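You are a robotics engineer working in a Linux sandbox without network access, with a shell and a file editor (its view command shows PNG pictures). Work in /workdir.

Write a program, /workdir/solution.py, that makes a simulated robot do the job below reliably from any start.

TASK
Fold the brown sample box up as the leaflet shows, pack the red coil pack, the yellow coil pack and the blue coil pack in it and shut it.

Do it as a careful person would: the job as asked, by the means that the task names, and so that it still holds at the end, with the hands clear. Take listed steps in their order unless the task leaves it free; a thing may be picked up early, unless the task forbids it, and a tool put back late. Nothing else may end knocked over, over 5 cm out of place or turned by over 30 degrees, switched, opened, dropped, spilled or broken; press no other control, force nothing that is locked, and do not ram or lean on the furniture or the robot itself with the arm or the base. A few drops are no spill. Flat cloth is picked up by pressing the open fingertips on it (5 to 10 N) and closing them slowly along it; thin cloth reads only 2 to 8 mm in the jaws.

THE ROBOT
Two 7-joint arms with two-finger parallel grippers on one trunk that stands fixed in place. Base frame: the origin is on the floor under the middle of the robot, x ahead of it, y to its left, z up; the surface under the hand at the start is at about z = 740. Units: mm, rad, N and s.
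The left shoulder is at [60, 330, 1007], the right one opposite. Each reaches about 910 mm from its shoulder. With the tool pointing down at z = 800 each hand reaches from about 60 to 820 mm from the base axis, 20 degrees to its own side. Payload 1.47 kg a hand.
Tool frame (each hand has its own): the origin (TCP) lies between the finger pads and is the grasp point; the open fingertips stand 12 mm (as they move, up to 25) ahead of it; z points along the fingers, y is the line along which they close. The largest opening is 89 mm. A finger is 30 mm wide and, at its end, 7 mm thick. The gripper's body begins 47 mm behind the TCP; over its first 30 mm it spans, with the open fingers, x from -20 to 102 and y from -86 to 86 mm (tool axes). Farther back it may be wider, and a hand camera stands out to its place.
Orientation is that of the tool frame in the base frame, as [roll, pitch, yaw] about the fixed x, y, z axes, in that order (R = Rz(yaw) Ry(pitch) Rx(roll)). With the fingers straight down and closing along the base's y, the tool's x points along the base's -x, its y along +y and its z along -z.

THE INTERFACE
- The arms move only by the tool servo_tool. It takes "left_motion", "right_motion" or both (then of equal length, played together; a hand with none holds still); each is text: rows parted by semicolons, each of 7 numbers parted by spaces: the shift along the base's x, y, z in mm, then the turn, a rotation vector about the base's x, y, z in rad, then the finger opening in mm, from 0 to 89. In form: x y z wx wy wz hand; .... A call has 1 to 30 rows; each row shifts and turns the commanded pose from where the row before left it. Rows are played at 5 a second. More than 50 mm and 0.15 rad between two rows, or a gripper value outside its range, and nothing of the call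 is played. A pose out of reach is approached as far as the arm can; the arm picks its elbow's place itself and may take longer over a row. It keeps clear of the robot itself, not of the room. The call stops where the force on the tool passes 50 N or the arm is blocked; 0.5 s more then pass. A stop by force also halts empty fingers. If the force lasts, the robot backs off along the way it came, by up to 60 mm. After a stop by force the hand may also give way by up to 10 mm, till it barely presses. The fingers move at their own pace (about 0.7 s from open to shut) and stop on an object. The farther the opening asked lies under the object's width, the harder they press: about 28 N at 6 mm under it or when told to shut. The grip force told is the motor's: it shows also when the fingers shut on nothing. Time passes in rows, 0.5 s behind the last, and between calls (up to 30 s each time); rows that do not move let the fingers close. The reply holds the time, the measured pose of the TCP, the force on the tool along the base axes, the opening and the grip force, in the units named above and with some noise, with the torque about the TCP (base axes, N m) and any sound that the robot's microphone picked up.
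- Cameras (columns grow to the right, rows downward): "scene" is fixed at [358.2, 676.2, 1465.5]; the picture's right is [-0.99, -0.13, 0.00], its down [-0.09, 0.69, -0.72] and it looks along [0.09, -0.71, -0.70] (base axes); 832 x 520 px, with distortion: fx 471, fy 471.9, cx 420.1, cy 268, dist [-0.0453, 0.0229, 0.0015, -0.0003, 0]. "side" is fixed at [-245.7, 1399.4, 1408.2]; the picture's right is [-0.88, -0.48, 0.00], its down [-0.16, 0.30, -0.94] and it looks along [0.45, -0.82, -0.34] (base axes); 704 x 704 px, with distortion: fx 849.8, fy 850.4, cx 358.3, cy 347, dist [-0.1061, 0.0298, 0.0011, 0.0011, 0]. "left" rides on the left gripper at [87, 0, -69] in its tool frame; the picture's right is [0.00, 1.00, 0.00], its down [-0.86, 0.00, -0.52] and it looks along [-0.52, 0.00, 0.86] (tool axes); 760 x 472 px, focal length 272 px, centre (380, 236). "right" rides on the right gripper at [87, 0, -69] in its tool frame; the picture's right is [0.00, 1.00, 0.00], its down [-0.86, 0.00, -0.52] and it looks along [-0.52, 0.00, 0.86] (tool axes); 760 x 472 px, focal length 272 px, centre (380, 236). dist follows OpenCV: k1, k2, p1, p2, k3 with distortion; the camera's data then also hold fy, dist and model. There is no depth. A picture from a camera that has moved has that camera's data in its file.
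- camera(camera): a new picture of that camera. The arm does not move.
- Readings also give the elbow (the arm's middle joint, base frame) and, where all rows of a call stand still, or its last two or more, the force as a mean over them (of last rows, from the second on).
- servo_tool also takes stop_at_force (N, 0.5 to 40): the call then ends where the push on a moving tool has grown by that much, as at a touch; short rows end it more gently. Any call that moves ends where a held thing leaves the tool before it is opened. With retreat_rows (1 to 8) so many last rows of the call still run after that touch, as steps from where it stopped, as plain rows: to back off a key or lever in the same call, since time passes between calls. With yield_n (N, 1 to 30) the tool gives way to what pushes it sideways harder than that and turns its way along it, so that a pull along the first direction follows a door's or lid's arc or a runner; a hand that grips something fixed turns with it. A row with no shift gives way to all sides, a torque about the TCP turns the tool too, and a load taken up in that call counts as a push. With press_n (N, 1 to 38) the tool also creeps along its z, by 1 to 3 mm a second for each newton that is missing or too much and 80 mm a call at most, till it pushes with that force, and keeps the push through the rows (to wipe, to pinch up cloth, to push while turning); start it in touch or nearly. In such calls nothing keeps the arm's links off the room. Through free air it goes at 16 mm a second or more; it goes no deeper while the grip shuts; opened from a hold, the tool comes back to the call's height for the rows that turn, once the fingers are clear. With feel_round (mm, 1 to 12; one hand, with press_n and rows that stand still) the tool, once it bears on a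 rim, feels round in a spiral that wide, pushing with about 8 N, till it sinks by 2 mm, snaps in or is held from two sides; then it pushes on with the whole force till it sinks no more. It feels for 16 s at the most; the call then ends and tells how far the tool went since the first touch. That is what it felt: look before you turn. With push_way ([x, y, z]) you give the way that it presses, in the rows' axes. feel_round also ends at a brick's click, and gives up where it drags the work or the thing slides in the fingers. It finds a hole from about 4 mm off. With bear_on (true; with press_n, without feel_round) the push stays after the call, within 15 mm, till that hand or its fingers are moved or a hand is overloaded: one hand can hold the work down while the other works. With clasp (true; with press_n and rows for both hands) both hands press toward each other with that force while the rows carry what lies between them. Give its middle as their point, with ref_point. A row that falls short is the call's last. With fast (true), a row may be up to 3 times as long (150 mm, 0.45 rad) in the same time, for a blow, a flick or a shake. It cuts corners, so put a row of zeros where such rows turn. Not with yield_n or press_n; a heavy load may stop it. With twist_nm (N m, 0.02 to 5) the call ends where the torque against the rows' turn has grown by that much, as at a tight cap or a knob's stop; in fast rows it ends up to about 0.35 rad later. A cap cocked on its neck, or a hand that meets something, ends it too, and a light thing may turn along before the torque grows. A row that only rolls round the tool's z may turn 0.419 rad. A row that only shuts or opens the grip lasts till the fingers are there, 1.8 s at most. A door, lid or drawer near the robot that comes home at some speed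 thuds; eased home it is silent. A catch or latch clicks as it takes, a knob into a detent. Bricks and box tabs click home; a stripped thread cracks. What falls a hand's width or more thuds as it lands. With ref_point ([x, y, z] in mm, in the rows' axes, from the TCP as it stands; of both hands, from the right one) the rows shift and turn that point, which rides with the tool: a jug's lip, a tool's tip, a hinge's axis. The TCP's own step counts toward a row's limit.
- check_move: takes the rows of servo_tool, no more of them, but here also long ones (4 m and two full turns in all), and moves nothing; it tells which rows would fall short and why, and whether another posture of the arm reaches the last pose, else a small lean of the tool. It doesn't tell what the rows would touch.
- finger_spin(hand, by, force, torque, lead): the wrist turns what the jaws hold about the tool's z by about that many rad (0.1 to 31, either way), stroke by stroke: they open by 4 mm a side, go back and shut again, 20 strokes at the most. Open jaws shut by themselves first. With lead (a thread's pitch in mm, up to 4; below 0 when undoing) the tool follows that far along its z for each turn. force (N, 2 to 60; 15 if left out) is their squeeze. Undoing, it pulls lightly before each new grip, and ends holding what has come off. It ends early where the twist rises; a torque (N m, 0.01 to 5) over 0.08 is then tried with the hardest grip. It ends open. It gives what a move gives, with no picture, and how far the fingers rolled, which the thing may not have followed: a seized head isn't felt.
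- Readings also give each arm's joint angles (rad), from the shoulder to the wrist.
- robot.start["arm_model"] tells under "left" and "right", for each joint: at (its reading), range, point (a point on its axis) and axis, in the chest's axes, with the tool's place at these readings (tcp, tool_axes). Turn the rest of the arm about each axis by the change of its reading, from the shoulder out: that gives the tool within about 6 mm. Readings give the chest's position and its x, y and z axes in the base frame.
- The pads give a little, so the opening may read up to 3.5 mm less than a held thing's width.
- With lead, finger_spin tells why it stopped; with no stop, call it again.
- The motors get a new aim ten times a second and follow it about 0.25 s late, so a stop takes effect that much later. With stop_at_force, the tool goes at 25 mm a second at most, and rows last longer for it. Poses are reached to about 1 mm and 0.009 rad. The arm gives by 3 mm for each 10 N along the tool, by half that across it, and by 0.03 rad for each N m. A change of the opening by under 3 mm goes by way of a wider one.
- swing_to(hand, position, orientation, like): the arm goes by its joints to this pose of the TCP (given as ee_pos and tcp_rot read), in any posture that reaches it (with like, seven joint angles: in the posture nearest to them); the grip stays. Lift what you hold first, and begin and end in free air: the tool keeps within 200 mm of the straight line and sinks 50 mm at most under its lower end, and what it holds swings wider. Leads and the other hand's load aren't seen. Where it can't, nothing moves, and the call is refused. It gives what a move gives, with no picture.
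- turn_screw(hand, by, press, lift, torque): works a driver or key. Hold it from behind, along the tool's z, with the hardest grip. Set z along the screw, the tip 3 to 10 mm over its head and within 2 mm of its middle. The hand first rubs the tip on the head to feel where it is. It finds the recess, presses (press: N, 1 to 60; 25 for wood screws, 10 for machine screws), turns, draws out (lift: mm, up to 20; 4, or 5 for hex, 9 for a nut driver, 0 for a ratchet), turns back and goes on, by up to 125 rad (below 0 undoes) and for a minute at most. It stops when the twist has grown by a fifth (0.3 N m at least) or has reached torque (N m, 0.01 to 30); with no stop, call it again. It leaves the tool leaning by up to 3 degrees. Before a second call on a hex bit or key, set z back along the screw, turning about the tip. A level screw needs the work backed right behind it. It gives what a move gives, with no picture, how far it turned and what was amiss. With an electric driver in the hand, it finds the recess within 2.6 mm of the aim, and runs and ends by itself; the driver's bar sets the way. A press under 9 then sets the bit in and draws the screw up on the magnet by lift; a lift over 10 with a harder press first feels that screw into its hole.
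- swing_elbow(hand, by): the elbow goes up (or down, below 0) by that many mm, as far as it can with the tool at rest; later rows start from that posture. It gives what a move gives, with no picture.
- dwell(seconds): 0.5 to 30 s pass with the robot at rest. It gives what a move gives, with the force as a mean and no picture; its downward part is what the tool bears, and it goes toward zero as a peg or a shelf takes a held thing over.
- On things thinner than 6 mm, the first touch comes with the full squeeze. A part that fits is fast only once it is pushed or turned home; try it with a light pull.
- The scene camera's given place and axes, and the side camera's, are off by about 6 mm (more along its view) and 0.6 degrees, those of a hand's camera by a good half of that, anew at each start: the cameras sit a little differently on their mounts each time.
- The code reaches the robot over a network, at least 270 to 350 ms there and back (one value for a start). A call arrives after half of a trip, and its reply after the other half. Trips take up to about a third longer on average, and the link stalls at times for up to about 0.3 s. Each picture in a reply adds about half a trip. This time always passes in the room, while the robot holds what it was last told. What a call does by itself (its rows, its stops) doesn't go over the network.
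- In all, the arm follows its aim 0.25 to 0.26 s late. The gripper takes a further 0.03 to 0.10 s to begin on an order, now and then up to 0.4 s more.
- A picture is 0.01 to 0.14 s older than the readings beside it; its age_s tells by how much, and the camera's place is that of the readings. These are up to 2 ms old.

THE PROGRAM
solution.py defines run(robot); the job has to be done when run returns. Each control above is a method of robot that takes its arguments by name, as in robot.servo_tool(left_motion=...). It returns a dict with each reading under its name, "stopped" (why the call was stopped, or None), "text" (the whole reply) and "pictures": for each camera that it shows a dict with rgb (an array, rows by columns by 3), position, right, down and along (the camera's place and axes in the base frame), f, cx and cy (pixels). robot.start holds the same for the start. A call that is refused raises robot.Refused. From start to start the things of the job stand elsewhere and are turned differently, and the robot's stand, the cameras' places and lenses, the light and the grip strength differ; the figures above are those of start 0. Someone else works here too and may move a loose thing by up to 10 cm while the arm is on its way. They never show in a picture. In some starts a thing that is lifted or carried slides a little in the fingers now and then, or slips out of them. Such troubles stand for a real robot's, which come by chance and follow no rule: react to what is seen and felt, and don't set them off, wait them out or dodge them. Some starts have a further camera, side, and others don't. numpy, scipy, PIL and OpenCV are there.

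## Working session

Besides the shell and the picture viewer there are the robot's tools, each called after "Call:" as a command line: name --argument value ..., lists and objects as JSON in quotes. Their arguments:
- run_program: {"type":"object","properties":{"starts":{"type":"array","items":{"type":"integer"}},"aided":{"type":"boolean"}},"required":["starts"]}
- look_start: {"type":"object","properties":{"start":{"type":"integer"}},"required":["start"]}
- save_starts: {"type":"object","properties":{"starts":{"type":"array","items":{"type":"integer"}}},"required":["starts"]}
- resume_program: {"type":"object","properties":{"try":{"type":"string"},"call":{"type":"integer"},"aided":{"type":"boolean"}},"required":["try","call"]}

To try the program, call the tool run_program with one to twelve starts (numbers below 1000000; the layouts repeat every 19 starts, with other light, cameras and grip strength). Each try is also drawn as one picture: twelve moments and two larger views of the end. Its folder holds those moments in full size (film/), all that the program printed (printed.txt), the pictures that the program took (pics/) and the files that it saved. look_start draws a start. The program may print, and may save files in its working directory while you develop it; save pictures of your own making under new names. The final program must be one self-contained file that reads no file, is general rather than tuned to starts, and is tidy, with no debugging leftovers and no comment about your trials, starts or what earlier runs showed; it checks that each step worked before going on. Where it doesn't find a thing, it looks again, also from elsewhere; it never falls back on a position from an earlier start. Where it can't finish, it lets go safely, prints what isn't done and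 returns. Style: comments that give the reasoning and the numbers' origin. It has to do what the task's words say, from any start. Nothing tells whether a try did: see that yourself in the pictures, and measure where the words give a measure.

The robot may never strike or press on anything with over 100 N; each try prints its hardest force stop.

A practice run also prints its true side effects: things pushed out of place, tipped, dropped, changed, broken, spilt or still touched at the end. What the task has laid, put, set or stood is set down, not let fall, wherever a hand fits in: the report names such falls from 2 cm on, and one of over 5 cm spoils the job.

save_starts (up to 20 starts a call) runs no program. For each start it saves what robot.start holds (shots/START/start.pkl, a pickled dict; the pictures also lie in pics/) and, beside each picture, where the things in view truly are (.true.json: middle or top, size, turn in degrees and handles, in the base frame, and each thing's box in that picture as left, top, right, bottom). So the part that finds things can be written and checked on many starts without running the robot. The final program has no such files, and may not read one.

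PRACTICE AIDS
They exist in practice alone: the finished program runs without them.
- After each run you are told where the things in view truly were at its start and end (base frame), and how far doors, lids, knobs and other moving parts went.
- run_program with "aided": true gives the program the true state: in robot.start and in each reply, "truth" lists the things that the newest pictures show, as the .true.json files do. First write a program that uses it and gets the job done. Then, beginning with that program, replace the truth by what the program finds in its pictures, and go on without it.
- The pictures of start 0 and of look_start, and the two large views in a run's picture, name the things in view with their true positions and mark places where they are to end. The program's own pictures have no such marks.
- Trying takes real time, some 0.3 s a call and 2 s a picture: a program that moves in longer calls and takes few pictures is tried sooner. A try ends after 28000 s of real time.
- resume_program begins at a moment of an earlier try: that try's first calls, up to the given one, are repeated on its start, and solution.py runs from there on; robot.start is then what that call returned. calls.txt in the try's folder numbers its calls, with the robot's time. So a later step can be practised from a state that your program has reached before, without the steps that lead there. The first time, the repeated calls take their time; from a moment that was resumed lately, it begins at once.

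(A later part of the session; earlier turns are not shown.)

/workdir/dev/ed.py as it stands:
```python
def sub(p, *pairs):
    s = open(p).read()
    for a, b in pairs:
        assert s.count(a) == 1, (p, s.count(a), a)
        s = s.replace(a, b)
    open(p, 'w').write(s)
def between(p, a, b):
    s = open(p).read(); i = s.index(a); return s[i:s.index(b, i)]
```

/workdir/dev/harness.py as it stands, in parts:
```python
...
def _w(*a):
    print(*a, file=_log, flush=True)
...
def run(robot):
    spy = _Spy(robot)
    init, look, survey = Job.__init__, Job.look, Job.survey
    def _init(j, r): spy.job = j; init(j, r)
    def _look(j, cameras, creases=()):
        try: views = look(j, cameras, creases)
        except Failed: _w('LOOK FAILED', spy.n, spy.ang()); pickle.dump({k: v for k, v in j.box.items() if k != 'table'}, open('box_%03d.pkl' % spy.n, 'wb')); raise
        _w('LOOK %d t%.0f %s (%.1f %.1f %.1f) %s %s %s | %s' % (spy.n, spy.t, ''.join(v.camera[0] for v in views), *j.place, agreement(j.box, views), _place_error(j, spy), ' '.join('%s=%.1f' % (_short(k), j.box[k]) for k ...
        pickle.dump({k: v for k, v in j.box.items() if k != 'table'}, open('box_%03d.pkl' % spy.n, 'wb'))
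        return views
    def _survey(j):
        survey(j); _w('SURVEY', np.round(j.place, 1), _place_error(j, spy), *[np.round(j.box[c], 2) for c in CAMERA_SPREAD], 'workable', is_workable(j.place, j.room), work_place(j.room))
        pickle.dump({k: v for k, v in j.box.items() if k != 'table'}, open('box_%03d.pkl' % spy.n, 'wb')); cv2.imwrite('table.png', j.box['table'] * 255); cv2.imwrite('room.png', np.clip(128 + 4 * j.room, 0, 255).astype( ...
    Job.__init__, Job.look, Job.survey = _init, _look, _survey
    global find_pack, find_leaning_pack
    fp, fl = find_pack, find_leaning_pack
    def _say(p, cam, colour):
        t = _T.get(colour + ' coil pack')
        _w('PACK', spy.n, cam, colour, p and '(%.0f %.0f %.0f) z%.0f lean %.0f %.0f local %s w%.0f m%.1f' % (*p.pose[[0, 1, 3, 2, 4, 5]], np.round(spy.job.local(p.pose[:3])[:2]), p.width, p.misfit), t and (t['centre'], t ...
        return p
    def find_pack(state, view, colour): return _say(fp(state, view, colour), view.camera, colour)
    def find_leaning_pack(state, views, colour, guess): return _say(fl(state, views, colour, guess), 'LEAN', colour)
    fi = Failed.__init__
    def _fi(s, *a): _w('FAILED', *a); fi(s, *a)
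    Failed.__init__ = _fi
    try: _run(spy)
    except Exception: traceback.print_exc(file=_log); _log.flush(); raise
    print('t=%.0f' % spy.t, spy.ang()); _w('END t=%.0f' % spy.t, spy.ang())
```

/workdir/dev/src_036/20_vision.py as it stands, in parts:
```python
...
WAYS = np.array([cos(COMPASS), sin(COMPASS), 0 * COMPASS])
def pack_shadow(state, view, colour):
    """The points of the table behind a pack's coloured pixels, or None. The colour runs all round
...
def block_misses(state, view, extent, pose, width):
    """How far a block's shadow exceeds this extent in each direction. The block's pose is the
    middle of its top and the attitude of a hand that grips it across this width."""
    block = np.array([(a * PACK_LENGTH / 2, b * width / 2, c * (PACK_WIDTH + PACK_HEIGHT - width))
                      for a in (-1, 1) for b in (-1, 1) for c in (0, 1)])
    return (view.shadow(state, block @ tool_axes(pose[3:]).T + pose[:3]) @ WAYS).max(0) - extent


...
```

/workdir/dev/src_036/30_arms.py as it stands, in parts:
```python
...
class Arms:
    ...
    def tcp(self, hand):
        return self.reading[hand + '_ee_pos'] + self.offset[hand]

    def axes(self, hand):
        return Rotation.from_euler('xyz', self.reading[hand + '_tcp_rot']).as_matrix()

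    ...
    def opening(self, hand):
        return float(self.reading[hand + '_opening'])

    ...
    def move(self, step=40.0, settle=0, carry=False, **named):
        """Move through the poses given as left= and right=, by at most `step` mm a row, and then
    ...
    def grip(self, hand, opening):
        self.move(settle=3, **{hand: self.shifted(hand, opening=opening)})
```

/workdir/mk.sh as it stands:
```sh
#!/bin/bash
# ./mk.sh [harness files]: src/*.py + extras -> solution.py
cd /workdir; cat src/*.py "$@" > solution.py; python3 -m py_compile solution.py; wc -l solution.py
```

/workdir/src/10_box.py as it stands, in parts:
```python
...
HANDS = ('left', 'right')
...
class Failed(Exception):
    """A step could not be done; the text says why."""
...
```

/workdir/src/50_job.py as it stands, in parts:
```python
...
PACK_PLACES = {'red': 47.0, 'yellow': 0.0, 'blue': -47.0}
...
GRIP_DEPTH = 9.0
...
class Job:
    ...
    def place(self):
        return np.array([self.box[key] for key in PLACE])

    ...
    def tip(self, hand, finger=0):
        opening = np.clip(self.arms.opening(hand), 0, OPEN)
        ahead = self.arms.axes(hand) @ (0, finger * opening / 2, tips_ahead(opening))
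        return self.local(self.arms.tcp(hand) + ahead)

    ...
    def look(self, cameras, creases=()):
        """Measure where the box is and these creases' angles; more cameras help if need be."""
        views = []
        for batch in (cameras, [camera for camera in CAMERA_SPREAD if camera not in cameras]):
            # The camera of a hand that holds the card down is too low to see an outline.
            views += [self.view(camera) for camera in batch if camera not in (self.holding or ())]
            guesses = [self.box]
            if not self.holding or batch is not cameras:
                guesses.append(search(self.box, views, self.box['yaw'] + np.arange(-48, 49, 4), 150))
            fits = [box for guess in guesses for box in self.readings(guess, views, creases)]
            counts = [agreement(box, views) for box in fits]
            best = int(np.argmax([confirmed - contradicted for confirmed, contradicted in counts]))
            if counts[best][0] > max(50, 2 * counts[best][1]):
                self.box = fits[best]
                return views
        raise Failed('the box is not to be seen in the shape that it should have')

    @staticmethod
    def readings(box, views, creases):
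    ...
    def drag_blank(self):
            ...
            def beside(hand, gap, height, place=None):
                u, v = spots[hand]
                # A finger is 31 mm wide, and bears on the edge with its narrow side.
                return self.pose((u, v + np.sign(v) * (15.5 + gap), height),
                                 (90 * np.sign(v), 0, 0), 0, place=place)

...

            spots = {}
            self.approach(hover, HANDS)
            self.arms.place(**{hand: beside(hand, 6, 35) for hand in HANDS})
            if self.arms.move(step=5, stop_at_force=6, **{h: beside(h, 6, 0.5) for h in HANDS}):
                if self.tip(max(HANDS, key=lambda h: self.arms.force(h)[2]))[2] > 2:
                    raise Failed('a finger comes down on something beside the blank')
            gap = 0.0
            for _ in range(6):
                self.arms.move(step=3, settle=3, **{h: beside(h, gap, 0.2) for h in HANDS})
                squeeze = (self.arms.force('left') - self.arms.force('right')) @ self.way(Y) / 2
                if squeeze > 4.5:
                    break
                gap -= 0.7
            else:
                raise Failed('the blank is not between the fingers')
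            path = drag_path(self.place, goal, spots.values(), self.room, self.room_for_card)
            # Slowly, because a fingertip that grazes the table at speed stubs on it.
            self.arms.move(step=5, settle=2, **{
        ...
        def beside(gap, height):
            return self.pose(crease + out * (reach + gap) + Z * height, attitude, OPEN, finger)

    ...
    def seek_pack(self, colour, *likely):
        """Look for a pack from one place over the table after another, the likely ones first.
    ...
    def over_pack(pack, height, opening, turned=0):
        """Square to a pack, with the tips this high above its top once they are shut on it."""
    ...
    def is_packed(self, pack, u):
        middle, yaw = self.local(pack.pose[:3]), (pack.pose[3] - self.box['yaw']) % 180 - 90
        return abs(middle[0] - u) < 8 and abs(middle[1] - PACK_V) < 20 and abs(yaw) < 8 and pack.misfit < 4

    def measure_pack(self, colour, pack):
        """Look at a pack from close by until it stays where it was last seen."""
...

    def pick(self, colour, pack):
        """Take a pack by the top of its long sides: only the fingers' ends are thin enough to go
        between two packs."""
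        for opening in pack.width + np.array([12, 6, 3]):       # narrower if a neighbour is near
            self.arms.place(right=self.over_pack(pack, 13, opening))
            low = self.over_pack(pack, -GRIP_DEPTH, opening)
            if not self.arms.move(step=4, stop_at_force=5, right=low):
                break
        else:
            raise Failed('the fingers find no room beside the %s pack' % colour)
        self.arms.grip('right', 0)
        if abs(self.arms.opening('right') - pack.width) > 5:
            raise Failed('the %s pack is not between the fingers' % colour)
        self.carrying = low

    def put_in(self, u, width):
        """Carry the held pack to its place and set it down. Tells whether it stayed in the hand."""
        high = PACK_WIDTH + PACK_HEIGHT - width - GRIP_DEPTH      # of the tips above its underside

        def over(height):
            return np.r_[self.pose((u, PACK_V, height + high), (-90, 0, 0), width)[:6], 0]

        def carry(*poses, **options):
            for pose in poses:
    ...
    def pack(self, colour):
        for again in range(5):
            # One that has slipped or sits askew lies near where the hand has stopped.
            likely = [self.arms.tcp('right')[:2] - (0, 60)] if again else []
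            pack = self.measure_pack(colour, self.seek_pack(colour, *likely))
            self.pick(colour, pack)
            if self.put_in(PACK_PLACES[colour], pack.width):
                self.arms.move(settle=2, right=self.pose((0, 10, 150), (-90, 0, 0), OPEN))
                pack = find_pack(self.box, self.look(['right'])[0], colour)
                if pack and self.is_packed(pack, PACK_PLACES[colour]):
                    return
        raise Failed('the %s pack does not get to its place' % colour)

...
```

```bash
cd /workdir && for s in 103 104 107; do echo == $s; grep -n -B7 -A2 FAILED runs/036_start$s/log.txt | sed -e 's/J\[[^]]*\]//g' | cut -c1-230; done
```

```text
== 103
18-  31 t67 drag_blank:982 l(-0.9,374.1,0.6) F(0.7,-0.4,-0.5) o0  r(-0.1,-215.9,3.0) F(0.0,0.4,-0.1) o0  |  
19-  32 t69 drag_blank:987 l(-1.7,369.0,1.8) F(-0.3,-0.6,-0.2) o0  r(0.1,-210.2,2.0) F(0.6,-0.1,-0.3) o0  |  
20-  33 t71 drag_blank:987 l(-1.0,368.4,1.6) F(-0.6,-0.6,-0.2) o0  r(-0.0,-210.3,2.0) F(0.4,-0.3,-0.2) o0  |  
21-  34 t72 drag_blank:987 l(-0.8,367.1,1.8) F(0.0,0.4,-0.5) o0  r(-0.2,-208.9,2.3) F(-0.3,-0.3,-0.7) o0  |  
22-  35 t74 drag_blank:987 l(-1.3,366.3,0.6) F(-0.2,0.4,-0.2) o0  r(0.5,-208.2,2.0) F(-0.6,0.8,0.2) o0  |  
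23-  36 t76 drag_blank:987 l(-1.4,366.3,0.6) F(-0.4,0.2,0.7) o0  r(0.5,-208.2,2.0) F(0.4,-1.2,0.0) o0  |  
24-  37 t77 drag_blank:987 l(-2.4,365.6,1.4) F(-1.0,0.7,0.2) o0  r(1.3,-207.5,1.0) F(0.6,-0.1,-0.7) o0  |  
25:FAILED the blank is not between the fingers
26-  38 t79 let_go:953 l(-0.2,364.1,60.0) F(0.1,0.4,0.5) o0  |  
27-  39 t82 let_go:953 r(-0.0,-205.6,61.5) F(-1.1,-0.1,-0.3) o0  |  
--
382-  402 t834 pick:1384 r(158.2,-402.1,40.8) F(0.2,0.2,-0.4) o40  |  
383-  403 t835 pick:1384 r(158.6,-400.7,41.8) F(1.2,-0.5,0.8) o40  |  
384-  404 t837 pick:1386 r(160.1,-400.3,28.4) F(-0.1,0.1,0.4) o40  |  ! stopped in row 6 (right hand): the force on the tool changed by as much as was asked; the commanded pose now lies on the row's line, as far along as the tool 
385-  405 t839 pick:1384 r(157.6,-399.9,41.0) F(-0.6,-0.6,0.1) o37  |  
386-  406 t840 pick:1384 r(158.4,-401.4,41.1) F(-0.4,0.4,-0.5) o37  |  
387-  407 t842 pick:1384 r(158.3,-401.4,41.1) F(-0.5,0.6,-0.4) o37  |  
388-  408 t844 pick:1386 r(161.3,-400.8,28.1) F(0.6,-0.2,1.0) o37  |  ! stopped in row 6 (right hand): the force on the tool changed by as much as was asked; the commanded pose now lies on the row's line, as far along as the tool 
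389:FAILED the fingers find no room beside the yellow pack
390-  409 t846 let_go:953 l(0.6,400.7,345.8) F(-0.1,0.4,-0.3) o40  |  
391-  410 t848 let_go:953 r(160.8,-401.5,87.7) F(0.0,0.0,0.4) o37  |  
== 104
13-SURVEY [467.3 164.3  14.4]  [ 0.08 -0.09 -0.24 -1.68  3.59  1.61  0.26 -0.    0.  ] [ 0.04  0.03  0.33  5.21 -0.84 -3.68  0.78  0.59 -0.95] [ 0.31 -0.14 -0.01 -0.59  0.75 -4.65  0.55 -0.52  0.96] workable False [450. 160.   0.]
14-  26 t58 approach:827 l(44.5,371.8,69.4) F(0.5,-0.1,0.3) o0  r(-104.0,-167.6,69.5) F(0.7,-0.1,0.2) o0  |  
15-LOOK 28 t58 lr (467.2 164.5 14.5) (254, 2)   | 
16-  29 t62 drag_blank:981 l(45.3,371.7,36.6) F(1.0,1.0,-0.2) o0  r(-104.5,-168.7,35.7) F(0.5,-0.1,-0.1) o0  |  
17-  30 t63 drag_blank:981 l(44.9,372.7,34.3) F(-0.2,0.4,0.6) o0  r(-104.7,-168.8,34.9) F(0.8,1.4,1.1) o0  |  
18-  31 t64 drag_blank:981 l(45.0,372.6,34.3) F(0.3,0.1,0.2) o0  r(-104.9,-169.0,34.7) F(0.2,-0.4,0.8) o0  |  
19-  32 t67 drag_blank:982 l(44.5,372.0,0.1) F(0.9,0.2,0.2) o0  r(-104.5,-169.9,1.2) F(-0.8,-0.1,-0.3) o0  |  ! stopped in row 7 (left hand): the force on the tool passed its limit at 50 N (the readings are from after the stop); t
20:FAILED the hand ran against something
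21-  33 t69 let_go:953 l(45.6,371.8,61.2) F(0.0,-1.0,0.0) o0  |  
22-  34 t71 let_go:953 r(-103.6,-170.0,61.8) F(-0.6,-0.8,0.6) o0  |  
== 107
61-  76 t163 pluck:1031 r(-92.9,-35.7,91.6) F(-1.2,0.3,0.6) o88  |  
62-  77 t165 pluck:1032 r(-93.3,-35.4,13.3) F(0.2,0.1,-0.9) o88  |  
63-  78 t167 pluck:1032 r(-95.3,-35.0,15.3) F(0.4,-0.1,0.5) o88  |  
64-  79 t168 pluck:1032 r(-94.9,-34.4,14.1) F(0.1,0.3,0.3) o88  |  
65-  80 t170 pluck:1033 r(-94.4,-34.0,2.4) F(0.7,-0.9,3.7) o89  |  
66-  81 t172 pluck:1038 r(-90.4,-33.4,2.3) F(-4.9,-1.6,2.9) o89  |  
67-  82 t174 rise:1027 r(-86.4,-34.6,2.3) F(-0.3,0.2,-0.4) o89  |  ! stopped in row 4 (left hand): the force on the tool passed its limit at 50 N (the readings are from after the stop); the commanded pose is now the measured one
68:FAILED the hand ran against something
69-  83 t176 let_go:953 r(-89.4,-33.5,62.8) F(0.4,0.4,-0.8) o88  |  
70-  84 t177 unhold:895 l(5.4,25.3,39.1) F(0.4,0.3,0.0) o0  |  
--
185-  201 t428 turn_inner_wall_down:1218 r(0.3,-79.2,18.6) F(-2.0,-6.2,8.0) o30  |  
186-  202 t430 pinch_inner_wall:1229 r(1.4,-79.1,15.3) F(-2.1,-6.7,8.6) o29  |  
187-  203 t432 pinch_inner_wall:1231 r(1.6,-81.9,13.7) F(0.8,-1.2,5.1) o24  |  
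188-  204 t434 pinch_inner_wall:1231 r(1.2,-84.2,13.8) F(3.1,2.8,-0.3) o21  |  
189-  205 t436 pinch_inner_wall:1231 r(0.6,-85.4,16.5) F(3.9,6.2,0.0) o18  |  
190-  206 t437 pinch_inner_wall:1231 r(0.3,-85.8,17.4) F(2.6,5.7,0.5) o17  |  
191-  207 t438 pinch_inner_wall:1236 r(-0.9,-85.4,18.1) F(-0.2,0.1,0.7) o30  |  ! stopped in row 2 (left hand): the force on the tool passed its limit at 50 N (the readings are from after the stop); the commanded pose is now the m
192:FAILED the hand ran against something
193-  208 t440 let_go:953 r(0.6,-86.6,77.2) F(-1.0,-0.1,0.5) o30  |  
194-  209 t442 unhold:895 l(1.0,58.3,39.1) F(-0.4,0.3,0.3) o0  |  
```

```bash
cd /workdir && grep -ho "passed its limit at [0-9]* N" runs/*/log.txt | sort | uniq -c; grep -l "passed its limit" runs/*/log.txt | tr '\n' ' '; echo; ls runs/036_start107; sed -n 80,84p runs/036_start107/calls.txt | cut -c1-400; grep -n "hold:" runs/036_start107/log.txt | sed -e 's/J\[[^]]*\]//g' | cut -c1-150 | head -20
```

```text
      7 passed its limit at 50 N
runs/025_start0/log.txt runs/028_start23/log.txt runs/034_start52/log.txt runs/036_start104/log.txt runs/036_start107/log.txt 
box_023.pkl
box_026.pkl
box_041.pkl
box_047.pkl
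box_053.pkl
box_064.pkl
box_073.pkl
box_075.pkl
box_094.pkl
box_100.pkl
box_102.pkl
box_112.pkl
box_122.pkl
box_130.pkl
box_137.pkl
box_143.pkl
box_149.pkl
box_159.pkl
box_168.pkl
box_177.pkl
box_219.pkl
box_225.pkl
box_261.pkl
box_280.pkl
box_287.pkl
box_296.pkl
box_304.pkl
box_312.pkl
box_322.pkl
box_335.pkl
box_341.pkl
box_347.pkl
box_358.pkl
box_367.pkl
box_369.pkl
box_380.pkl
box_388.pkl
box_390.pkl
box_401.pkl
box_410.pkl
box_421.pkl
box_432.pkl
box_449.pkl
box_456.pkl
box_471.pkl
box_478.pkl
box_493.pkl
box_500.pkl
box_504.pkl
box_507.pkl
box_523.pkl
box_543.pkl
calls.txt
film
film.png
log.txt
pics
printed.txt
room.png
solution.py
table.png
80 170.4 s servo_tool
81 172.0 s servo_tool
82 173.7 s servo_tool
83 175.7 s servo_tool
84 177.4 s servo_tool
33:  48 t99 hold:881 l(2.2,24.4,44.5) F(-0.3,-0.2,-0.1) o0  |  
34:  49 t102 hold:882 l(1.4,24.0,10.0) F(-0.6,-0.9,1.9) o0  |  ! stopped in row 11 (left hand): the force on the tool changed by as much as was asked;
35:  50 t104 hold:886 l(1.4,24.4,9.2) F(-9.7,-2.1,31.5) o0  |  
36:  51 t105 hold:889 l(1.5,24.4,9.2) F(-5.9,-4.0,32.0) o0  |  
70:  84 t177 unhold:895 l(5.4,25.3,39.1) F(0.4,0.3,0.0) o0  |  
71:  85 t179 unhold:897 l(5.5,25.3,80.8) F(0.1,-0.2,0.6) o0  |  
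80:  95 t203 hold:881 l(-1.1,24.7,44.4) F(-0.1,-0.3,0.0) o0  |  
81:  96 t206 hold:882 l(-0.3,24.4,10.0) F(0.4,0.3,1.3) o0  |  ! stopped in row 11 (left hand): the force on the tool changed by as much as was asked; 
82:  97 t208 hold:886 l(-0.3,24.2,9.6) F(-9.2,-2.7,31.7) o0  |  
83:  98 t210 hold:889 l(-0.3,24.3,9.5) F(-4.0,-2.6,31.1) o0  |  
124:  139 t301 unhold:895 l(-9.2,21.9,26.9) F(0.2,0.5,0.1) o0  |  
125:  140 t302 unhold:897 l(-9.1,21.7,79.0) F(-0.9,-0.1,1.0) o0  |  
128:  144 t307 hold:881 l(0.6,59.9,43.9) F(-0.6,0.1,0.5) o0  |  
129:  145 t310 hold:882 l(1.3,58.9,10.2) F(-0.4,0.1,0.2) o0  |  ! stopped in row 10 (left hand): the force on the tool changed by as much as was asked
130:  146 t312 hold:886 l(1.4,59.0,9.6) F(-9.0,-3.4,31.4) o0  |  
131:  147 t314 hold:889 l(1.4,59.0,9.5) F(-4.8,-3.0,30.2) o0  |  
194:  209 t442 unhold:895 l(1.0,58.3,39.1) F(-0.4,0.3,0.3) o0  |  
195:  210 t443 unhold:897 l(1.0,58.3,79.5) F(-0.5,0.6,0.0) o0  |  
204:  220 t468 hold:881 l(0.8,59.5,44.8) F(0.1,-0.2,0.1) o0  |  
205:  221 t471 hold:882 l(0.7,59.8,10.2) F(0.1,0.2,0.9) o0  |  ! stopped in row 11 (left hand): the force on the tool changed by as much as was asked;
```

```bash
cd /workdir && sed -n 10,18p runs/036_start103/log.txt | cut -c1-260; sed -n 26,48p runs/036_start103/log.txt | sed -e 's/J\[[^]]*\]//g' | cut -c1-200;  sed -n 372,384p runs/036_start103/log.txt | sed -e 's/J\[[^]]*\]//g' | cut -c1-170; sed -n 392,412p runs/036_start103/log.txt | sed -e 's/J\[[^]]*\]//g' | cut -c1-170
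```

```text
  20 t37 survey:847 l(-114.3,207.4,218.7) F(-0.5,0.9,-0.5) o89 J[-19 -26 12 141 6 65 80] r(-38.1,-143.2,217.7) F(-0.1,-0.0,-0.8) o89 J[-34 43 98 112 -43 79 -14] |  
  24 t50 straighten:592 r(-28.9,-146.6,217.6) F(0.1,0.0,-0.2) o89 J[36 1 8 115 0 63 -46] |  
SURVEY [464.2 137.  -13.5]  [-0.36  0.51  0.36 -1.01  2.99  5.45  0.09  0.   -0.  ] [-0.09 -0.17 -0.13  2.17 -1.17  1.92  0.61 -0.78 -0.76] [-0.34 -0.27 -0.21  2.66 -4.17  1.16  0.86  0.7   0.79] workable False [414. 136.   0.]
  25 t58 approach:827 l(1.0,373.7,68.6) F(-0.2,-0.4,0.3) o0 J[-24 20 6 115 -3 45 60] r(-0.3,-213.6,70.2) F(-0.1,-0.2,0.4) o0 J[43 6 -7 134 1 40 139] |  
LOOK 27 t58 lr (464.4 137.7 -13.6) (270, 3)   | 
  28 t62 drag_blank:981 l(1.8,372.6,32.6) F(-0.2,0.1,-0.1) o0 J[-24 24 5 116 -3 41 60] r(0.2,-211.9,34.3) F(0.3,-0.5,0.1) o0 J[43 11 -6 135 2 34 138] |  
  29 t63 drag_blank:981 l(-0.6,372.5,35.8) F(-0.5,0.1,-0.1) o0 J[-24 23 5 116 -3 40 59] r(0.3,-213.8,34.2) F(0.0,-0.6,0.8) o0 J[43 11 -7 135 2 34 138] |  
  30 t65 drag_blank:981 l(-0.4,373.4,34.7) F(-0.5,0.3,0.2) o0 J[-24 23 5 116 -3 41 59] r(-0.2,-214.1,35.4) F(-0.2,-0.6,-0.3) o0 J[43 10 -7 135 2 34 139] |  
  31 t67 drag_blank:982 l(-0.9,374.1,0.6) F(0.7,-0.4,-0.5) o0 J[-25 28 6 117 -5 36 61] r(-0.1,-215.9,3.0) F(0.0,0.4,-0.1) o0 J[43 15 -6 136 3 29 138] |  
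  38 t79 let_go:953 l(-0.2,364.1,60.0) F(0.1,0.4,0.5) o0  |  
  39 t82 let_go:953 r(-0.0,-205.6,61.5) F(-1.1,-0.1,-0.3) o0  |  
  40 t83 unwind:926 l(-4.7,364.6,200.5) F(-0.5,0.6,-0.8) o0  |  
  41 t87 travel:934 l(-1.1,400.2,280.3) F(-0.0,0.6,0.0) o40  |  
  42 t89 unwind:926 r(1.3,-206.7,200.9) F(-0.3,-0.4,0.0) o0  |  
  43 t93 travel:934 r(-1.0,-359.1,278.9) F(0.4,-0.2,-0.8) o40  |  
  44 t94 straighten:592 r(-1.0,-359.0,278.9) F(0.4,-0.9,-0.6) o40  |  
  45 t99 approach:827 l(0.2,373.0,70.2) F(-0.2,0.4,0.3) o0  r(1.4,-212.4,68.9) F(0.6,-0.2,0.0) o0  |  
LOOK 47 t99 lr (464.6 138.0 -13.5) (273, 4)   | 
  48 t103 drag_blank:981 l(0.0,374.9,32.9) F(-0.5,-0.5,-0.5) o0  r(0.1,-211.6,36.0) F(-0.1,0.4,0.1) o0  |  
  49 t104 drag_blank:981 l(-0.1,371.6,36.3) F(-0.1,0.6,-0.4) o0  r(0.2,-214.4,34.9) F(-0.6,0.3,0.4) o0  |  
  50 t106 drag_blank:981 l(-0.5,371.7,36.1) F(-0.1,-0.4,-0.3) o0  r(0.2,-214.1,34.9) F(-0.1,0.1,0.4) o0  |  
  51 t108 drag_blank:982 l(-0.1,369.6,2.6) F(0.7,-0.4,0.2) o0  r(-1.4,-215.8,0.7) F(0.8,-0.0,-0.3) o0  |  
  52 t110 drag_blank:987 l(-0.7,364.2,2.2) F(-0.6,0.4,1.1) o0  r(-0.8,-208.4,0.3) F(0.0,-0.5,-0.3) o0  |  
  53 t112 drag_blank:987 l(-0.7,364.5,2.2) F(-0.3,2.5,0.6) o0  r(-0.1,-208.3,0.4) F(0.1,-2.3,-1.0) o0  |  
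  54 t114 drag_blank:987 l(-1.6,365.7,2.4) F(0.1,2.9,-0.4) o0  r(-0.2,-207.3,0.2) F(0.0,-3.9,1.3) o0  |  
  55 t115 drag_blank:987 l(-1.8,365.2,2.8) F(-0.1,4.6,0.3) o0  r(-0.2,-207.9,0.5) F(0.6,-4.6,-0.5) o0  |  
  56 t122 drag_blank:996 l(-112.2,345.9,3.4) F(-0.8,5.2,-0.1) o0  r(0.0,-216.2,0.5) F(0.8,-4.3,-0.3) o0  |  
  57 t125 drag_blank:996 l(-134.9,340.4,3.6) F(-0.4,3.6,0.0) o0  r(-1.0,-217.2,0.1) F(-0.2,-5.3,0.5) o0  |  
  58 t126 drag_blank:999 l(-1.7,371.4,4.2) F(0.0,0.2,0.4) o0  r(-1.2,-213.3,0.7) F(-0.6,0.8,-0.3) o0  |  
  59 t128 drag_blank:1000 l(-1.0,368.8,152.7) F(-0.7,0.2,-0.8) o0  r(-3.8,-215.8,147.3) F(-0.3,-0.6,-0.2) o0  |  
LOOK 61 t128 lr (412.9 134.6 0.2) (436, 4)   | 
  62 t132 unwind:926 l(0.7,370.3,200.2) F(0.6,0.1,0.2) o0  |  
  392 t820 travel:934 r(84.4,-473.4,280.8) F(-0.6,0.2,0.7) o89  |  
PACK 393 right yellow (587 -252 244) z768 lean 0 0 local [ 159. -400.] w34 m3.0 None
PACK 394 scene yellow (578 -244 230) z768 lean 0 0 local [ 150. -391.] w34 m9.9 None
  395 t823 measure_pack:1360 r(161.0,-399.5,125.8) F(0.1,0.3,-0.4) o70  |  
PACK 396 right yellow (588 -253 244) z768 lean 0 0 local [ 159. -401.] w34 m1.6 None
  397 t826 pick:1384 r(162.5,-401.6,41.0) F(-0.3,0.4,0.2) o46  |  
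  398 t827 pick:1384 r(159.3,-399.2,43.8) F(0.5,0.4,0.3) o46  |  
  399 t828 pick:1384 r(158.8,-400.9,42.0) F(-0.6,0.7,-0.1) o46  |  
  400 t831 pick:1386 r(159.1,-397.8,28.3) F(-0.3,-0.6,0.1) o46  |  ! stopped in row 6 (right hand): the force on the tool changed by as much as was asked; the commanded p
  401 t832 pick:1384 r(158.5,-400.5,40.9) F(0.2,0.1,0.2) o40  |  
  402 t834 pick:1384 r(158.2,-402.1,40.8) F(0.2,0.2,-0.4) o40  |  
  403 t835 pick:1384 r(158.6,-400.7,41.8) F(1.2,-0.5,0.8) o40  |  
  404 t837 pick:1386 r(160.1,-400.3,28.4) F(-0.1,0.1,0.4) o40  |  ! stopped in row 6 (right hand): the force on the tool changed by as much as was asked; the commanded po
  411 t849 unwind:926 l(0.6,400.6,345.7) F(0.6,-0.0,1.4) o40  |  
  412 t850 travel:934 l(-0.6,399.7,281.4) F(0.1,0.1,-0.4) o40  |  
  413 t852 unwind:926 r(161.1,-401.5,197.8) F(-0.3,0.5,-0.5) o37  |  
  414 t856 travel:934 r(-0.4,-360.6,279.3) F(0.2,-0.1,-0.4) o40  |  
  415 t858 unwind:926 r(-0.3,-360.6,279.3) F(-0.9,0.7,-0.6) o40  |  
  416 t861 travel:934 r(77.3,-475.8,278.9) F(-0.3,-0.7,0.7) o88  |  
PACK 417 right yellow (562 -242 240) z768 lean 0 0 local [ 133. -389.] w34 m3.1 None
PACK 418 scene yellow (555 -236 230) z768 lean 0 0 local [ 126. -382.] w34 m10.0 None
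  419 t865 measure_pack:1360 r(132.4,-390.6,122.6) F(-0.2,0.3,0.1) o70  |  
PACK 420 right yellow (562 -243 240) z768 lean 0 0 local [ 134. -389.] w34 m1.7 None
  421 t867 pick:1384 r(133.9,-392.4,40.0) F(0.6,-1.7,-0.6) o45  |  
  422 t869 pick:1384 r(133.9,-388.2,42.7) F(0.4,-0.2,-1.5) o45  |  
  423 t870 pick:1384 r(132.3,-389.0,42.4) F(0.0,0.0,-0.3) o45  |  
  424 t872 pick:1386 r(132.5,-387.3,20.2) F(0.0,0.8,0.1) o45  |  
  425 t874 pick:1390 r(132.5,-387.1,19.2) F(0.3,-0.0,-0.6) o34  |  
  426 t876 put_in:1420 r(131.4,-386.3,79.8) F(-0.3,0.4,-0.4) o34  |  
  427 t877 put_in:1420 r(131.5,-386.3,79.7) F(0.2,0.4,-0.7) o34  |  
  428 t882 put_in:1420 r(-1.3,5.5,81.0) F(0.3,0.1,-0.5) o34  |  
LOOK 430 t882 lr (420.7 143.9 1.2) (308, 3)   | 
  431 t885 put_in:1423 r(-0.7,5.2,79.6) F(0.5,0.6,-0.7) o34  |  
  432 t886 put_in:1423 r(-0.4,5.5,69.7) F(0.7,-0.1,-0.1) o34  |  
```

```bash
cd /workdir && cat > dev/hf.py <<'EOF'
import re,sys,glob,numpy as np
for d in sorted(glob.glob('runs/%s_*'%sys.argv[1])):
    F=[];E=[]
    for l in open(d+'/log.txt'):
        m=re.findall(r'([lr])\(([-\d.,]+)\) F\(([-\d.,]+)\)',l)
        if len(m)==2 and ('overbend' in l or 'fold_front_wall' in l or 'crease_wall_top' in l):
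            for h,p,f in m:
                f=np.array(eval(f)); p=eval(p)
                if p[2]<13 and f[2]>15: F.append(round(np.linalg.norm(f)))
        if ' pluck:1032' in l: E.append(eval(m[0][1])[2]-12)
    print(d[5:],F,'servo z err rms %.1f n %d'%(np.sqrt(np.mean(np.square(E))),len(E)))
EOF
python3 dev/hf.py 036; for r in 025_start0 028_start23 034_start52; do grep -B2 "passed its limit" runs/$r/log.txt | sed -e 's/J\[[^]]*\]//g' | cut -c1-200; echo; done; sed -n 20,30p runs/036_start107/log.txt | cut -c1-10 >/dev/null; grep "t17[0-4] \|t43[0-8] " runs/036_start107/log.txt | cut -c1-130 | tail -3; grep hold:88 runs/036_start107/log.txt | cut -c1-130 | sed -n '4p;12p'
```

```text
036_start101 [33, 34, 30, 33, 31, 31, 31] servo z err rms 2.3 n 26
036_start102 [34, 32, 31, 30, 30, 31, 32] servo z err rms 2.5 n 26
036_start103 [31, 31, 30, 32, 31, 30, 31] servo z err rms 2.4 n 19
036_start104 [31, 32, 32, 33, 30, 31, 31] servo z err rms 2.4 n 20
036_start105 [33, 32, 31, 31, 32, 32, 31, 31] servo z err rms 2.3 n 17
036_start106 [33, 30, 32, 31, 32, 32, 31] servo z err rms 2.1 n 18
036_start107 [32, 32, 30, 30, 31, 32, 31, 31] servo z err rms 2.3 n 20
036_start108 [32, 33, 33, 31, 31, 31, 31] servo z err rms 2.3 n 25
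  20 t47 drag_blank:885 l(0.2,366.8,0.3) F(-0.9,4.1,1.3) o0 r(-46.4,-210.9,0.8) F(0.2,-2.1,1.1) o0 |  
  21 t49 drag_blank:885 l(0.2,366.8,0.3) F(-0.6,4.7,1.4) o0 r(-46.5,-210.9,0.8) F(-0.2,-5.0,1.7) o0 |  
  22 t52 drag_blank:893 l(-22.7,420.1,0.1) F(-1.1,1.7,1.9) o0 r(-40.3,-158.8,0.1) F(-0.3,-0.8,0.2) o0 |  ! stopped in row 12 (right hand): the force on the tool passed its limit at 50 N (the readings 
--
  37 t84 drag_blank:885 l(-1.0,366.2,1.1) F(0.5,2.4,-1.3) o0 r(-46.3,-211.4,0.2) F(-0.8,-2.4,-0.1) o0 |  
  38 t86 drag_blank:885 l(-0.9,366.4,0.8) F(0.9,4.7,0.5) o0 r(-46.4,-211.2,0.1) F(-0.2,-4.7,2.3) o0 |  
  39 t88 drag_blank:893 l(-20.3,409.7,0.2) F(0.8,-0.1,0.1) o0 r(-39.6,-169.1,0.4) F(-0.5,-0.0,0.6) o0 |  ! stopped in row 8 (right hand): the force on the tool passed its limit at 50 N (the readings a

  30 t63 drag_blank:905 l(44.9,365.0,0.9) F(1.4,3.9,0.8) o0 r(-104.3,-164.7,0.9) F(-1.0,-3.8,1.1) o0 |  
  31 t64 drag_blank:905 l(44.5,364.4,0.9) F(1.1,6.0,0.3) o0 r(-105.3,-165.1,1.3) F(-2.2,-6.2,0.6) o0 |  
  32 t66 drag_blank:913 l(63.2,367.6,-0.1) F(0.4,1.4,-0.3) o0 r(-110.9,-155.2,1.0) F(-0.2,0.1,-0.7) o0 |  ! stopped in row 4 (left hand): the force on the tool passed its limit at 50 N (the readings a

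  179 t368 pinch_inner_wall:1168 r(-0.4,-88.7,14.0) F(1.5,3.9,-4.6) o10  |  
  180 t370 pinch_inner_wall:1170 r(-0.5,-88.7,11.8) F(2.5,-1.0,-3.4) o9  |  
  181 t372 release_wall:871 r(-0.2,-86.7,18.6) F(0.1,-0.7,0.2) o40  |  ! stopped in row 4 (left hand): the force on the tool passed its limit at 50 N (the readings are from after the stop); the comman

  205 t436 pinch_inner_wall:1231 r(0.6,-85.4,16.5) F(3.9,6.2,0.0) o18 J[65 40 -6 92 6 48 56] |  
  206 t437 pinch_inner_wall:1231 r(0.3,-85.8,17.4) F(2.6,5.7,0.5) o17 J[65 40 -7 92 6 48 56] |  
  207 t438 pinch_inner_wall:1236 r(-0.9,-85.4,18.1) F(-0.2,0.1,0.7) o30 J[65 40 -6 92 6 48 56] |  ! stopped in row 2 (left hand): 
  51 t105 hold:889 l(1.5,24.4,9.2) F(-5.9,-4.0,32.0) o0 J[-9 1 -2 156 46 40 37] |  
  147 t314 hold:889 l(1.4,59.0,9.5) F(-4.8,-3.0,30.2) o0 J[-8 3 -10 153 43 42 34] |  
```

```bash
cd /workdir && cat > /tmp/e.py <<'EOF'
exec(open('dev/ed.py').read())
J='src/50_job.py'
sub(J,
("""            for _ in range(6):
                self.arms.move(step=3, settle=3, **{h: beside(h, gap, 0.2) for h in HANDS})
""","""            for _ in range(10):
                for hand in HANDS:
                    if self.tip(hand)[2] > 1.2:       # play in the joints; the edge is only 3 high
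                        self.arms.aim[hand][2] = self.arms.tcp(hand)[2]
                self.arms.move(step=3, settle=3, **{h: beside(h, gap, 0.2) for h in HANDS})
"""),
("""                self.box = fits[best]
                return views
""","""                self.box = fits[best]
                if self.holding and np.linalg.norm(self.tip(self.holding[0])[:2] - (0, self.holding[1])) > 25:
                    raise Failed('the box has moved from under the holding hand')
                return views
"""),
(between(J,"    def pick(self","    def put_in("),
'''    def has_moved(self, colour, pack):
        """Just above a pack the fingers hide its middle, but the end near the camera shows."""
        view = self.view('right')
        points = pack_shadow(self.box, view, colour)
        if points is None:
            return True
        miss = block_misses(self.box, view, (points @ WAYS).max(0), pack.pose, pack.width)
        return np.abs(miss[self.arms.axes('right')[:, 0] @ WAYS > 0.5]).max() > 10

    def pick(self, colour, pack):
        """Take a pack by the top of its long sides: only the fingers' ends are thin enough to go
        between two packs. They open less on later tries, in case that a neighbour is close.
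        Gives the pack as it was last seen."""
        for spare in (12, 12, 6, 3):
            pack = self.measure_pack(colour, pack)
            self.arms.place(right=self.over_pack(pack, 13, pack.width + spare))
            if spare == 12 and self.has_moved(colour, pack):
                continue
            low = self.over_pack(pack, -GRIP_DEPTH, pack.width + spare)
            if not self.arms.move(step=4, stop_at_force=5, right=low):
                self.arms.grip('right', 0)
                if abs(self.arms.opening('right') - pack.width) < 5:
                    self.carrying = low
                    break
                self.arms.grip('right', max(pack.width, self.arms.opening('right')) + 7)
        return pack

'''),
("""            pack = self.measure_pack(colour, self.seek_pack(colour, *likely))
            self.pick(colour, pack)
            if self.put_in(PACK_PLACES[colour], pack.width):
""","""            pack = self.pick(colour, self.seek_pack(colour, *likely))
            if self.carrying is None:
                if self.is_packed(pack, PACK_PLACES[colour]):
                    return
                raise Failed('the fingers do not get hold of the %s pack' % colour)
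            if self.put_in(PACK_PLACES[colour], pack.width):
"""),
)
sub('dev/harness.py',("    fi = Failed.__init__\n","""    hm = Job.has_moved
    def _hm(j, colour, pack):
        bm = block_misses; got = []
        def spy_bm(*a): got.append(bm(*a)); return got[-1]
        globals()['block_misses'] = spy_bm
        r = hm(j, colour, pack); globals()['block_misses'] = bm
        _w('MOVED?', spy.n, colour, r, got and np.round(got[0][j.arms.axes('right')[:, 0] @ WAYS > 0.5][::2]))
        return r
    Job.has_moved = _hm
    fi = Failed.__init__
"""))
EOF
python3 /tmp/e.py && ./mk.sh dev/harness.py
```

```text
1657 solution.py
```

Call:
run_program --starts '[201,203,204,205,206,207,208,209,210,211]' --aided false

```text
start 201: the program ran to its end; ended at 972 s after 465 calls; force stops 0; side effects: none; picture: runs/037_start201/film.png
truly, at the start (base frame, mm): brown sample box middle [488.0, 240.0, 741.0], turned 33.0 degrees; red coil pack middle [402.0, -134.0, 757.0], turned -123.0 degrees; brown sample box inside top [487.0, 242.0, 743.0], turned 33.0 degrees; yellow coil pack middle [456.0, -172.0, 757.0], turned -128.0 degrees; blue coil pack middle [510.0, -210.0, 757.0], turned -124.0 degrees; sample board middle [456.0, -172.0, 743.0], turned -125.0 degrees; brown sample box left side middle [395.0, 181.0, 741.0], turned to 0.0 degrees (shut 90.0, open 0.0); brown sample box left back ear middle [333.0, 278.0, 741.0], turned to 0.0 degrees (shut 90.0, open 0.0); brown sample box left front ear middle [458.0, 82.0, 741.0], turned to -0.0 degrees (shut 90.0, open 0.0); brown sample box back wall middle [425.0, 338.0, 741.0], turned to -0.0 degrees (shut 90.0, open 0.0); brown sample box front wall middle [550.0, 143.0,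 741.0], turned to -0.0 degrees (shut 90.0, open 0.0); brown sample box wall top middle [565.0, 120.0, 741.0], turned to -0.0 degrees (shut 90.0, open 0.0); brown sample box inner wall middle [580.0, 97.0, 741.0], turned to 0.0 degrees (shut 90.0, open 0.0); brown sample box right side middle [581.0, 300.0, 741.0], turned to 0.0 degrees (shut 90.0, open 0.0); brown sample box right back ear middle [519.0, 397.0, 741.0], turned to 0.0 degrees (shut 90.0, open 0.0); brown sample box right front ear middle [644.0, 201.0, 741.0], turned to -0.0 degrees (shut 90.0, open 0.0)
truly, at the end (base frame, mm): brown sample box middle [418.0, 153.0, 741.0], turned -1.0 degrees; red coil pack middle [466.0, 159.0, 754.0], turned -91.0 degrees; brown sample box inside top [418.0, 155.0, 743.0], turned -1.0 degrees; yellow coil pack middle [419.0, 159.0, 754.0], turned -91.0 degrees; blue coil pack middle [366.0, 162.0, 754.0], turned -91.0 degrees; brown sample box wall top middle [416.0, 65.0, 790.0], turned to 84.4 degrees (shut 90.0, open 0.0); brown sample box front wall middle [416.0, 61.0, 766.0], turned to 89.4 degrees (shut 90.0, open 0.0); brown sample box inner wall middle [416.0, 68.0, 767.0], turned to 94.7 degrees (shut 90.0, open 0.0); brown sample box lid flap middle [416.0, 73.0, 763.0], turned to 86.0 degrees (shut 90.0, open 0.0); brown sample box left front ear middle [359.0, 66.0, 766.0], turned to 89.6 degrees (shut 90.0, open 0.0); brown sample box right front ear middle [474.0, 64.0, 766.0], turned to 89.6 degrees (shut 90.0, open 0.0); brown sample box lid middle [418.0, 159.0, 786.0], turned to 93.9 degrees (shut 90.0, open 0.0); brown sample box left lid wing middle [335.0, 158.0, 767.0], turned to 87.8 degrees (shut 90.0, open 0.0); brown sample box left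 side middle [331.0, 154.0, 766.0], turned to 89.6 degrees (shut 90.0, open 0.0); brown sample box right lid wing middle [500.0, 156.0, 767.0], turned to 87.8 degrees (shut 90.0, open 0.0); brown sample box right side middle [504.0, 152.0, 766.0], turned to 89.5 degrees (shut 90.0, open 0.0)
truly, parts that move: brown sample box left side turns from 90 (shut) to 0 (open) degrees: 0 at the start, 0 to 155.2 on the way, 89.6 at the end; brown sample box left back ear turns from 90 (shut) to 0 (open) degrees: 0 at the start, -60.1 to 138.3 on the way, 89.5 at the end; brown sample box left front ear turns from 90 (shut) to 0 (open) degrees: -0 at the start, -60.2 to 137.9 on the way, 89.6 at the end; brown sample box back wall turns from 90 (shut) to 0 (open) degrees: -0 at the start, -0.1 to 90.6 on the way, 88.3 at the end; brown sample box front wall turns from 90 (shut) to 0 (open) degrees: -0 at the start, -0.1 to 90.6 on the way, 89.4 at the end; brown sample box wall top turns from 90 (shut) to 0 (open) degrees: -0 at the start, -0 to 98.2 on the way, 84.4 at the end; brown sample box inner wall turns from 90 (shut) to 0 (open) degrees: 0 at the start, 0 to 108.7 on the way, 94.7 at the end; brown sample box right side turns from 90 (shut) to 0 (open) degrees: 0 at the start, 0 to 146.7 on the way, 89.5 at the end
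The box is folded, packed and shut.
t=970

start 203: the program ran to its end; ended at 975 s after 460 calls; force stops 0; side effects: none; picture: runs/037_start203/film.png
truly, at the start (base frame, mm): brown sample box middle [438.0, 199.0, 741.0], turned -13.0 degrees; red coil pack middle [455.0, -180.0, 757.0], turned -65.0 degrees; brown sample box inside top [438.0, 200.0, 743.0], turned -13.0 degrees; yellow coil pack middle [516.0, -154.0, 757.0], turned -70.0 degrees; blue coil pack middle [577.0, -128.0, 757.0], turned -66.0 degrees; brown sample box front wall middle [412.0, 86.0, 741.0], turned to -0.0 degrees (shut 90.0, open 0.0); brown sample box wall top middle [405.0, 59.0, 741.0], turned to -0.0 degrees (shut 90.0, open 0.0); brown sample box right front ear middle [519.0, 59.0, 741.0], turned to -0.0 degrees (shut 90.0, open 0.0); brown sample box inner wall middle [399.0, 33.0, 741.0], turned to 0.0 degrees (shut 90.0, open 0.0); brown sample box right side middle [546.0, 174.0, 741.0], turned to 0.0 degrees (shut 90.0, open 0.0); brown sample box left front ear middle [304.0, 109.0, 741.0], turned to -0.0 degrees (shut 90.0, open 0.0); brown sample box left side middle [330.0, 224.0, 741.0], turned to 0.0 degrees (shut 90.0, open 0.0); brown sample box back wall middle [464.0, 312.0, 741.0], turned to -0.0 degrees (shut 90.0, open 0.0); box leaflet middle [708.0, 184.0, 873.0], turned -89.0 degrees; brown sample box right back ear middle [571.0, 286.0, 741.0], turned to 0.0 degrees (shut 90.0, open 0.0); sample board middle [516.0, -154.0, 743.0], turned -67.0 degrees
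truly, at the end (base frame, mm): brown sample box middle [418.0, 152.0, 741.0], turned 0.0 degrees; red coil pack middle [465.0, 159.0, 754.0], turned -90.0 degrees; brown sample box inside top [418.0, 154.0, 743.0], turned 0.0 degrees; yellow coil pack middle [422.0, 159.0, 754.0], turned -90.0 degrees; blue coil pack middle [370.0, 159.0, 754.0], turned -90.0 degrees; brown sample box wall top middle [417.0, 64.0, 790.0], turned to 86.4 degrees (shut 90.0, open 0.0); brown sample box front wall middle [417.0, 60.0, 766.0], turned to 89.4 degrees (shut 90.0, open 0.0); brown sample box inner wall middle [417.0, 67.0, 766.0], turned to 92.7 degrees (shut 90.0, open 0.0); brown sample box lid flap middle [417.0, 72.0, 763.0], turned to 85.3 degrees (shut 90.0, open 0.0); brown sample box right front ear middle [475.0, 63.0, 766.0], turned to 89.6 degrees (shut 90.0, open 0.0); brown sample box left front ear middle [360.0, 64.0, 766.0], turned to 89.6 degrees (shut 90.0, open 0.0); brown sample box lid middle [418.0, 159.0, 786.0], turned to 94.5 degrees (shut 90.0, open 0.0); brown sample box right side middle [504.0, 152.0, 766.0], turned to 89.6 degrees (shut 90.0, open 0.0); brown sample box right lid wing middle [500.0, 156.0, 767.0], turned to 87.8 degrees (shut 90.0, open 0.0); brown sample box left side middle [331.0, 153.0, 766.0], turned to 89.6 degrees (shut 90.0, open 0.0); brown sample box left lid wing middle [335.0, 157.0, 767.0], turned to 87.8 degrees (shut 90.0, open 0.0)
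truly, parts that move: brown sample box front wall turns from 90 (shut) to 0 (open) degrees: -0 at the start, -0.1 to 90.7 on the way, 89.4 at the end; brown sample box wall top turns from 90 (shut) to 0 (open) degrees: -0 at the start, -0 to 98.2 on the way, 86.4 at the end; brown sample box right front ear turns from 90 (shut) to 0 (open) degrees: -0 at the start, -26.9 to 139.3 on the way, 89.6 at the end; brown sample box inner wall turns from 90 (shut) to 0 (open) degrees: 0 at the start, 0 to 110 on the way, 92.7 at the end; brown sample box right side turns from 90 (shut) to 0 (open) degrees: 0 at the start, 0 to 145.8 on the way, 89.6 at the end; brown sample box left front ear turns from 90 (shut) to 0 (open) degrees: -0 at the start, -59.7 to 138 on the way, 89.6 at the end; brown sample box left side turns from 90 (shut) to 0 (open) degrees: 0 at the start, 0 to 155 on the way, 89.6 at the end; brown sample box back wall turns from 90 (shut) to 0 (open) degrees: -0 at the start, -0 to 90.5 on the way, 87.7 at the end
The box is folded, packed and shut.
t=974

start 204: the program ran to its end; ended at 972 s after 460 calls; force stops 0; side effects: none; picture: runs/037_start204/film.png
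truly, at the start (base frame, mm): brown sample box middle [356.0, 130.0, 741.0], turned 10.0 degrees; red coil pack middle [355.0, -323.0, 757.0], turned -33.0 degrees; brown sample box inside top [355.0, 132.0, 743.0], turned 10.0 degrees; yellow coil pack middle [394.0, -269.0, 757.0], turned -38.0 degrees; blue coil pack middle [432.0, -215.0, 757.0], turned -34.0 degrees; brown sample box right side middle [465.0, 149.0, 741.0], turned to 0.0 degrees (shut 90.0, open 0.0); brown sample box right front ear middle [484.0, 33.0, 741.0], turned to -0.0 degrees (shut 90.0, open 0.0); brown sample box front wall middle [375.0, 16.0, 741.0], turned to -0.0 degrees (shut 90.0, open 0.0); brown sample box wall top middle [379.0, -11.0, 741.0], turned to -0.0 degrees (shut 90.0, open 0.0); box leaflet middle [693.0, 147.0, 873.0], turned -94.0 degrees; brown sample box inner wall middle [384.0, -37.0, 741.0], turned to 0.0 degrees (shut 90.0, open 0.0); brown sample box right back ear middle [445.0, 262.0, 741.0], turned to 0.0 degrees (shut 90.0, open 0.0); brown sample box back wall middle [336.0, 245.0, 741.0], turned to -0.0 degrees (shut 90.0, open 0.0); sample board middle [394.0, -269.0, 743.0], turned -35.0 degrees; brown sample box left side middle [246.0, 112.0, 741.0], turned to 0.0 degrees (shut 90.0, open 0.0); brown sample box left front ear middle [266.0, -4.0, 741.0], turned to -0.0 degrees (shut 90.0, open 0.0)
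truly, at the end (base frame, mm): brown sample box middle [380.0, 131.0, 741.0], turned 0.0 degrees; red coil pack middle [427.0, 138.0, 754.0], turned -89.0 degrees; brown sample box inside top [380.0, 132.0, 743.0], turned 0.0 degrees; yellow coil pack middle [381.0, 136.0, 754.0], turned -90.0 degrees; blue coil pack middle [335.0, 137.0, 754.0], turned -90.0 degrees; brown sample box wall top middle [380.0, 42.0, 790.0], turned to 86.3 degrees (shut 90.0, open 0.0); brown sample box front wall middle [380.0, 39.0, 766.0], turned to 89.4 degrees (shut 90.0, open 0.0); brown sample box inner wall middle [380.0, 46.0, 766.0], turned to 92.8 degrees (shut 90.0, open 0.0); brown sample box lid flap middle [380.0, 50.0, 763.0], turned to 85.1 degrees (shut 90.0, open 0.0); brown sample box right front ear middle [438.0, 42.0, 766.0], turned to 89.6 degrees (shut 90.0, open 0.0); brown sample box left front ear middle [323.0, 42.0, 766.0], turned to 89.6 degrees (shut 90.0, open 0.0); brown sample box lid middle [380.0, 138.0, 786.0], turned to 94.6 degrees (shut 90.0, open 0.0); brown sample box right side middle [466.0, 131.0, 766.0], turned to 89.6 degrees (shut 90.0, open 0.0); brown sample box right lid wing middle [462.0, 136.0, 767.0], turned to 87.8 degrees (shut 90.0, open 0.0); brown sample box left side middle [293.0, 130.0, 766.0], turned to 89.6 degrees (shut 90.0, open 0.0); brown sample box left lid wing middle [297.0, 135.0, 767.0], turned to 88.0 degrees (shut 90.0, open 0.0)
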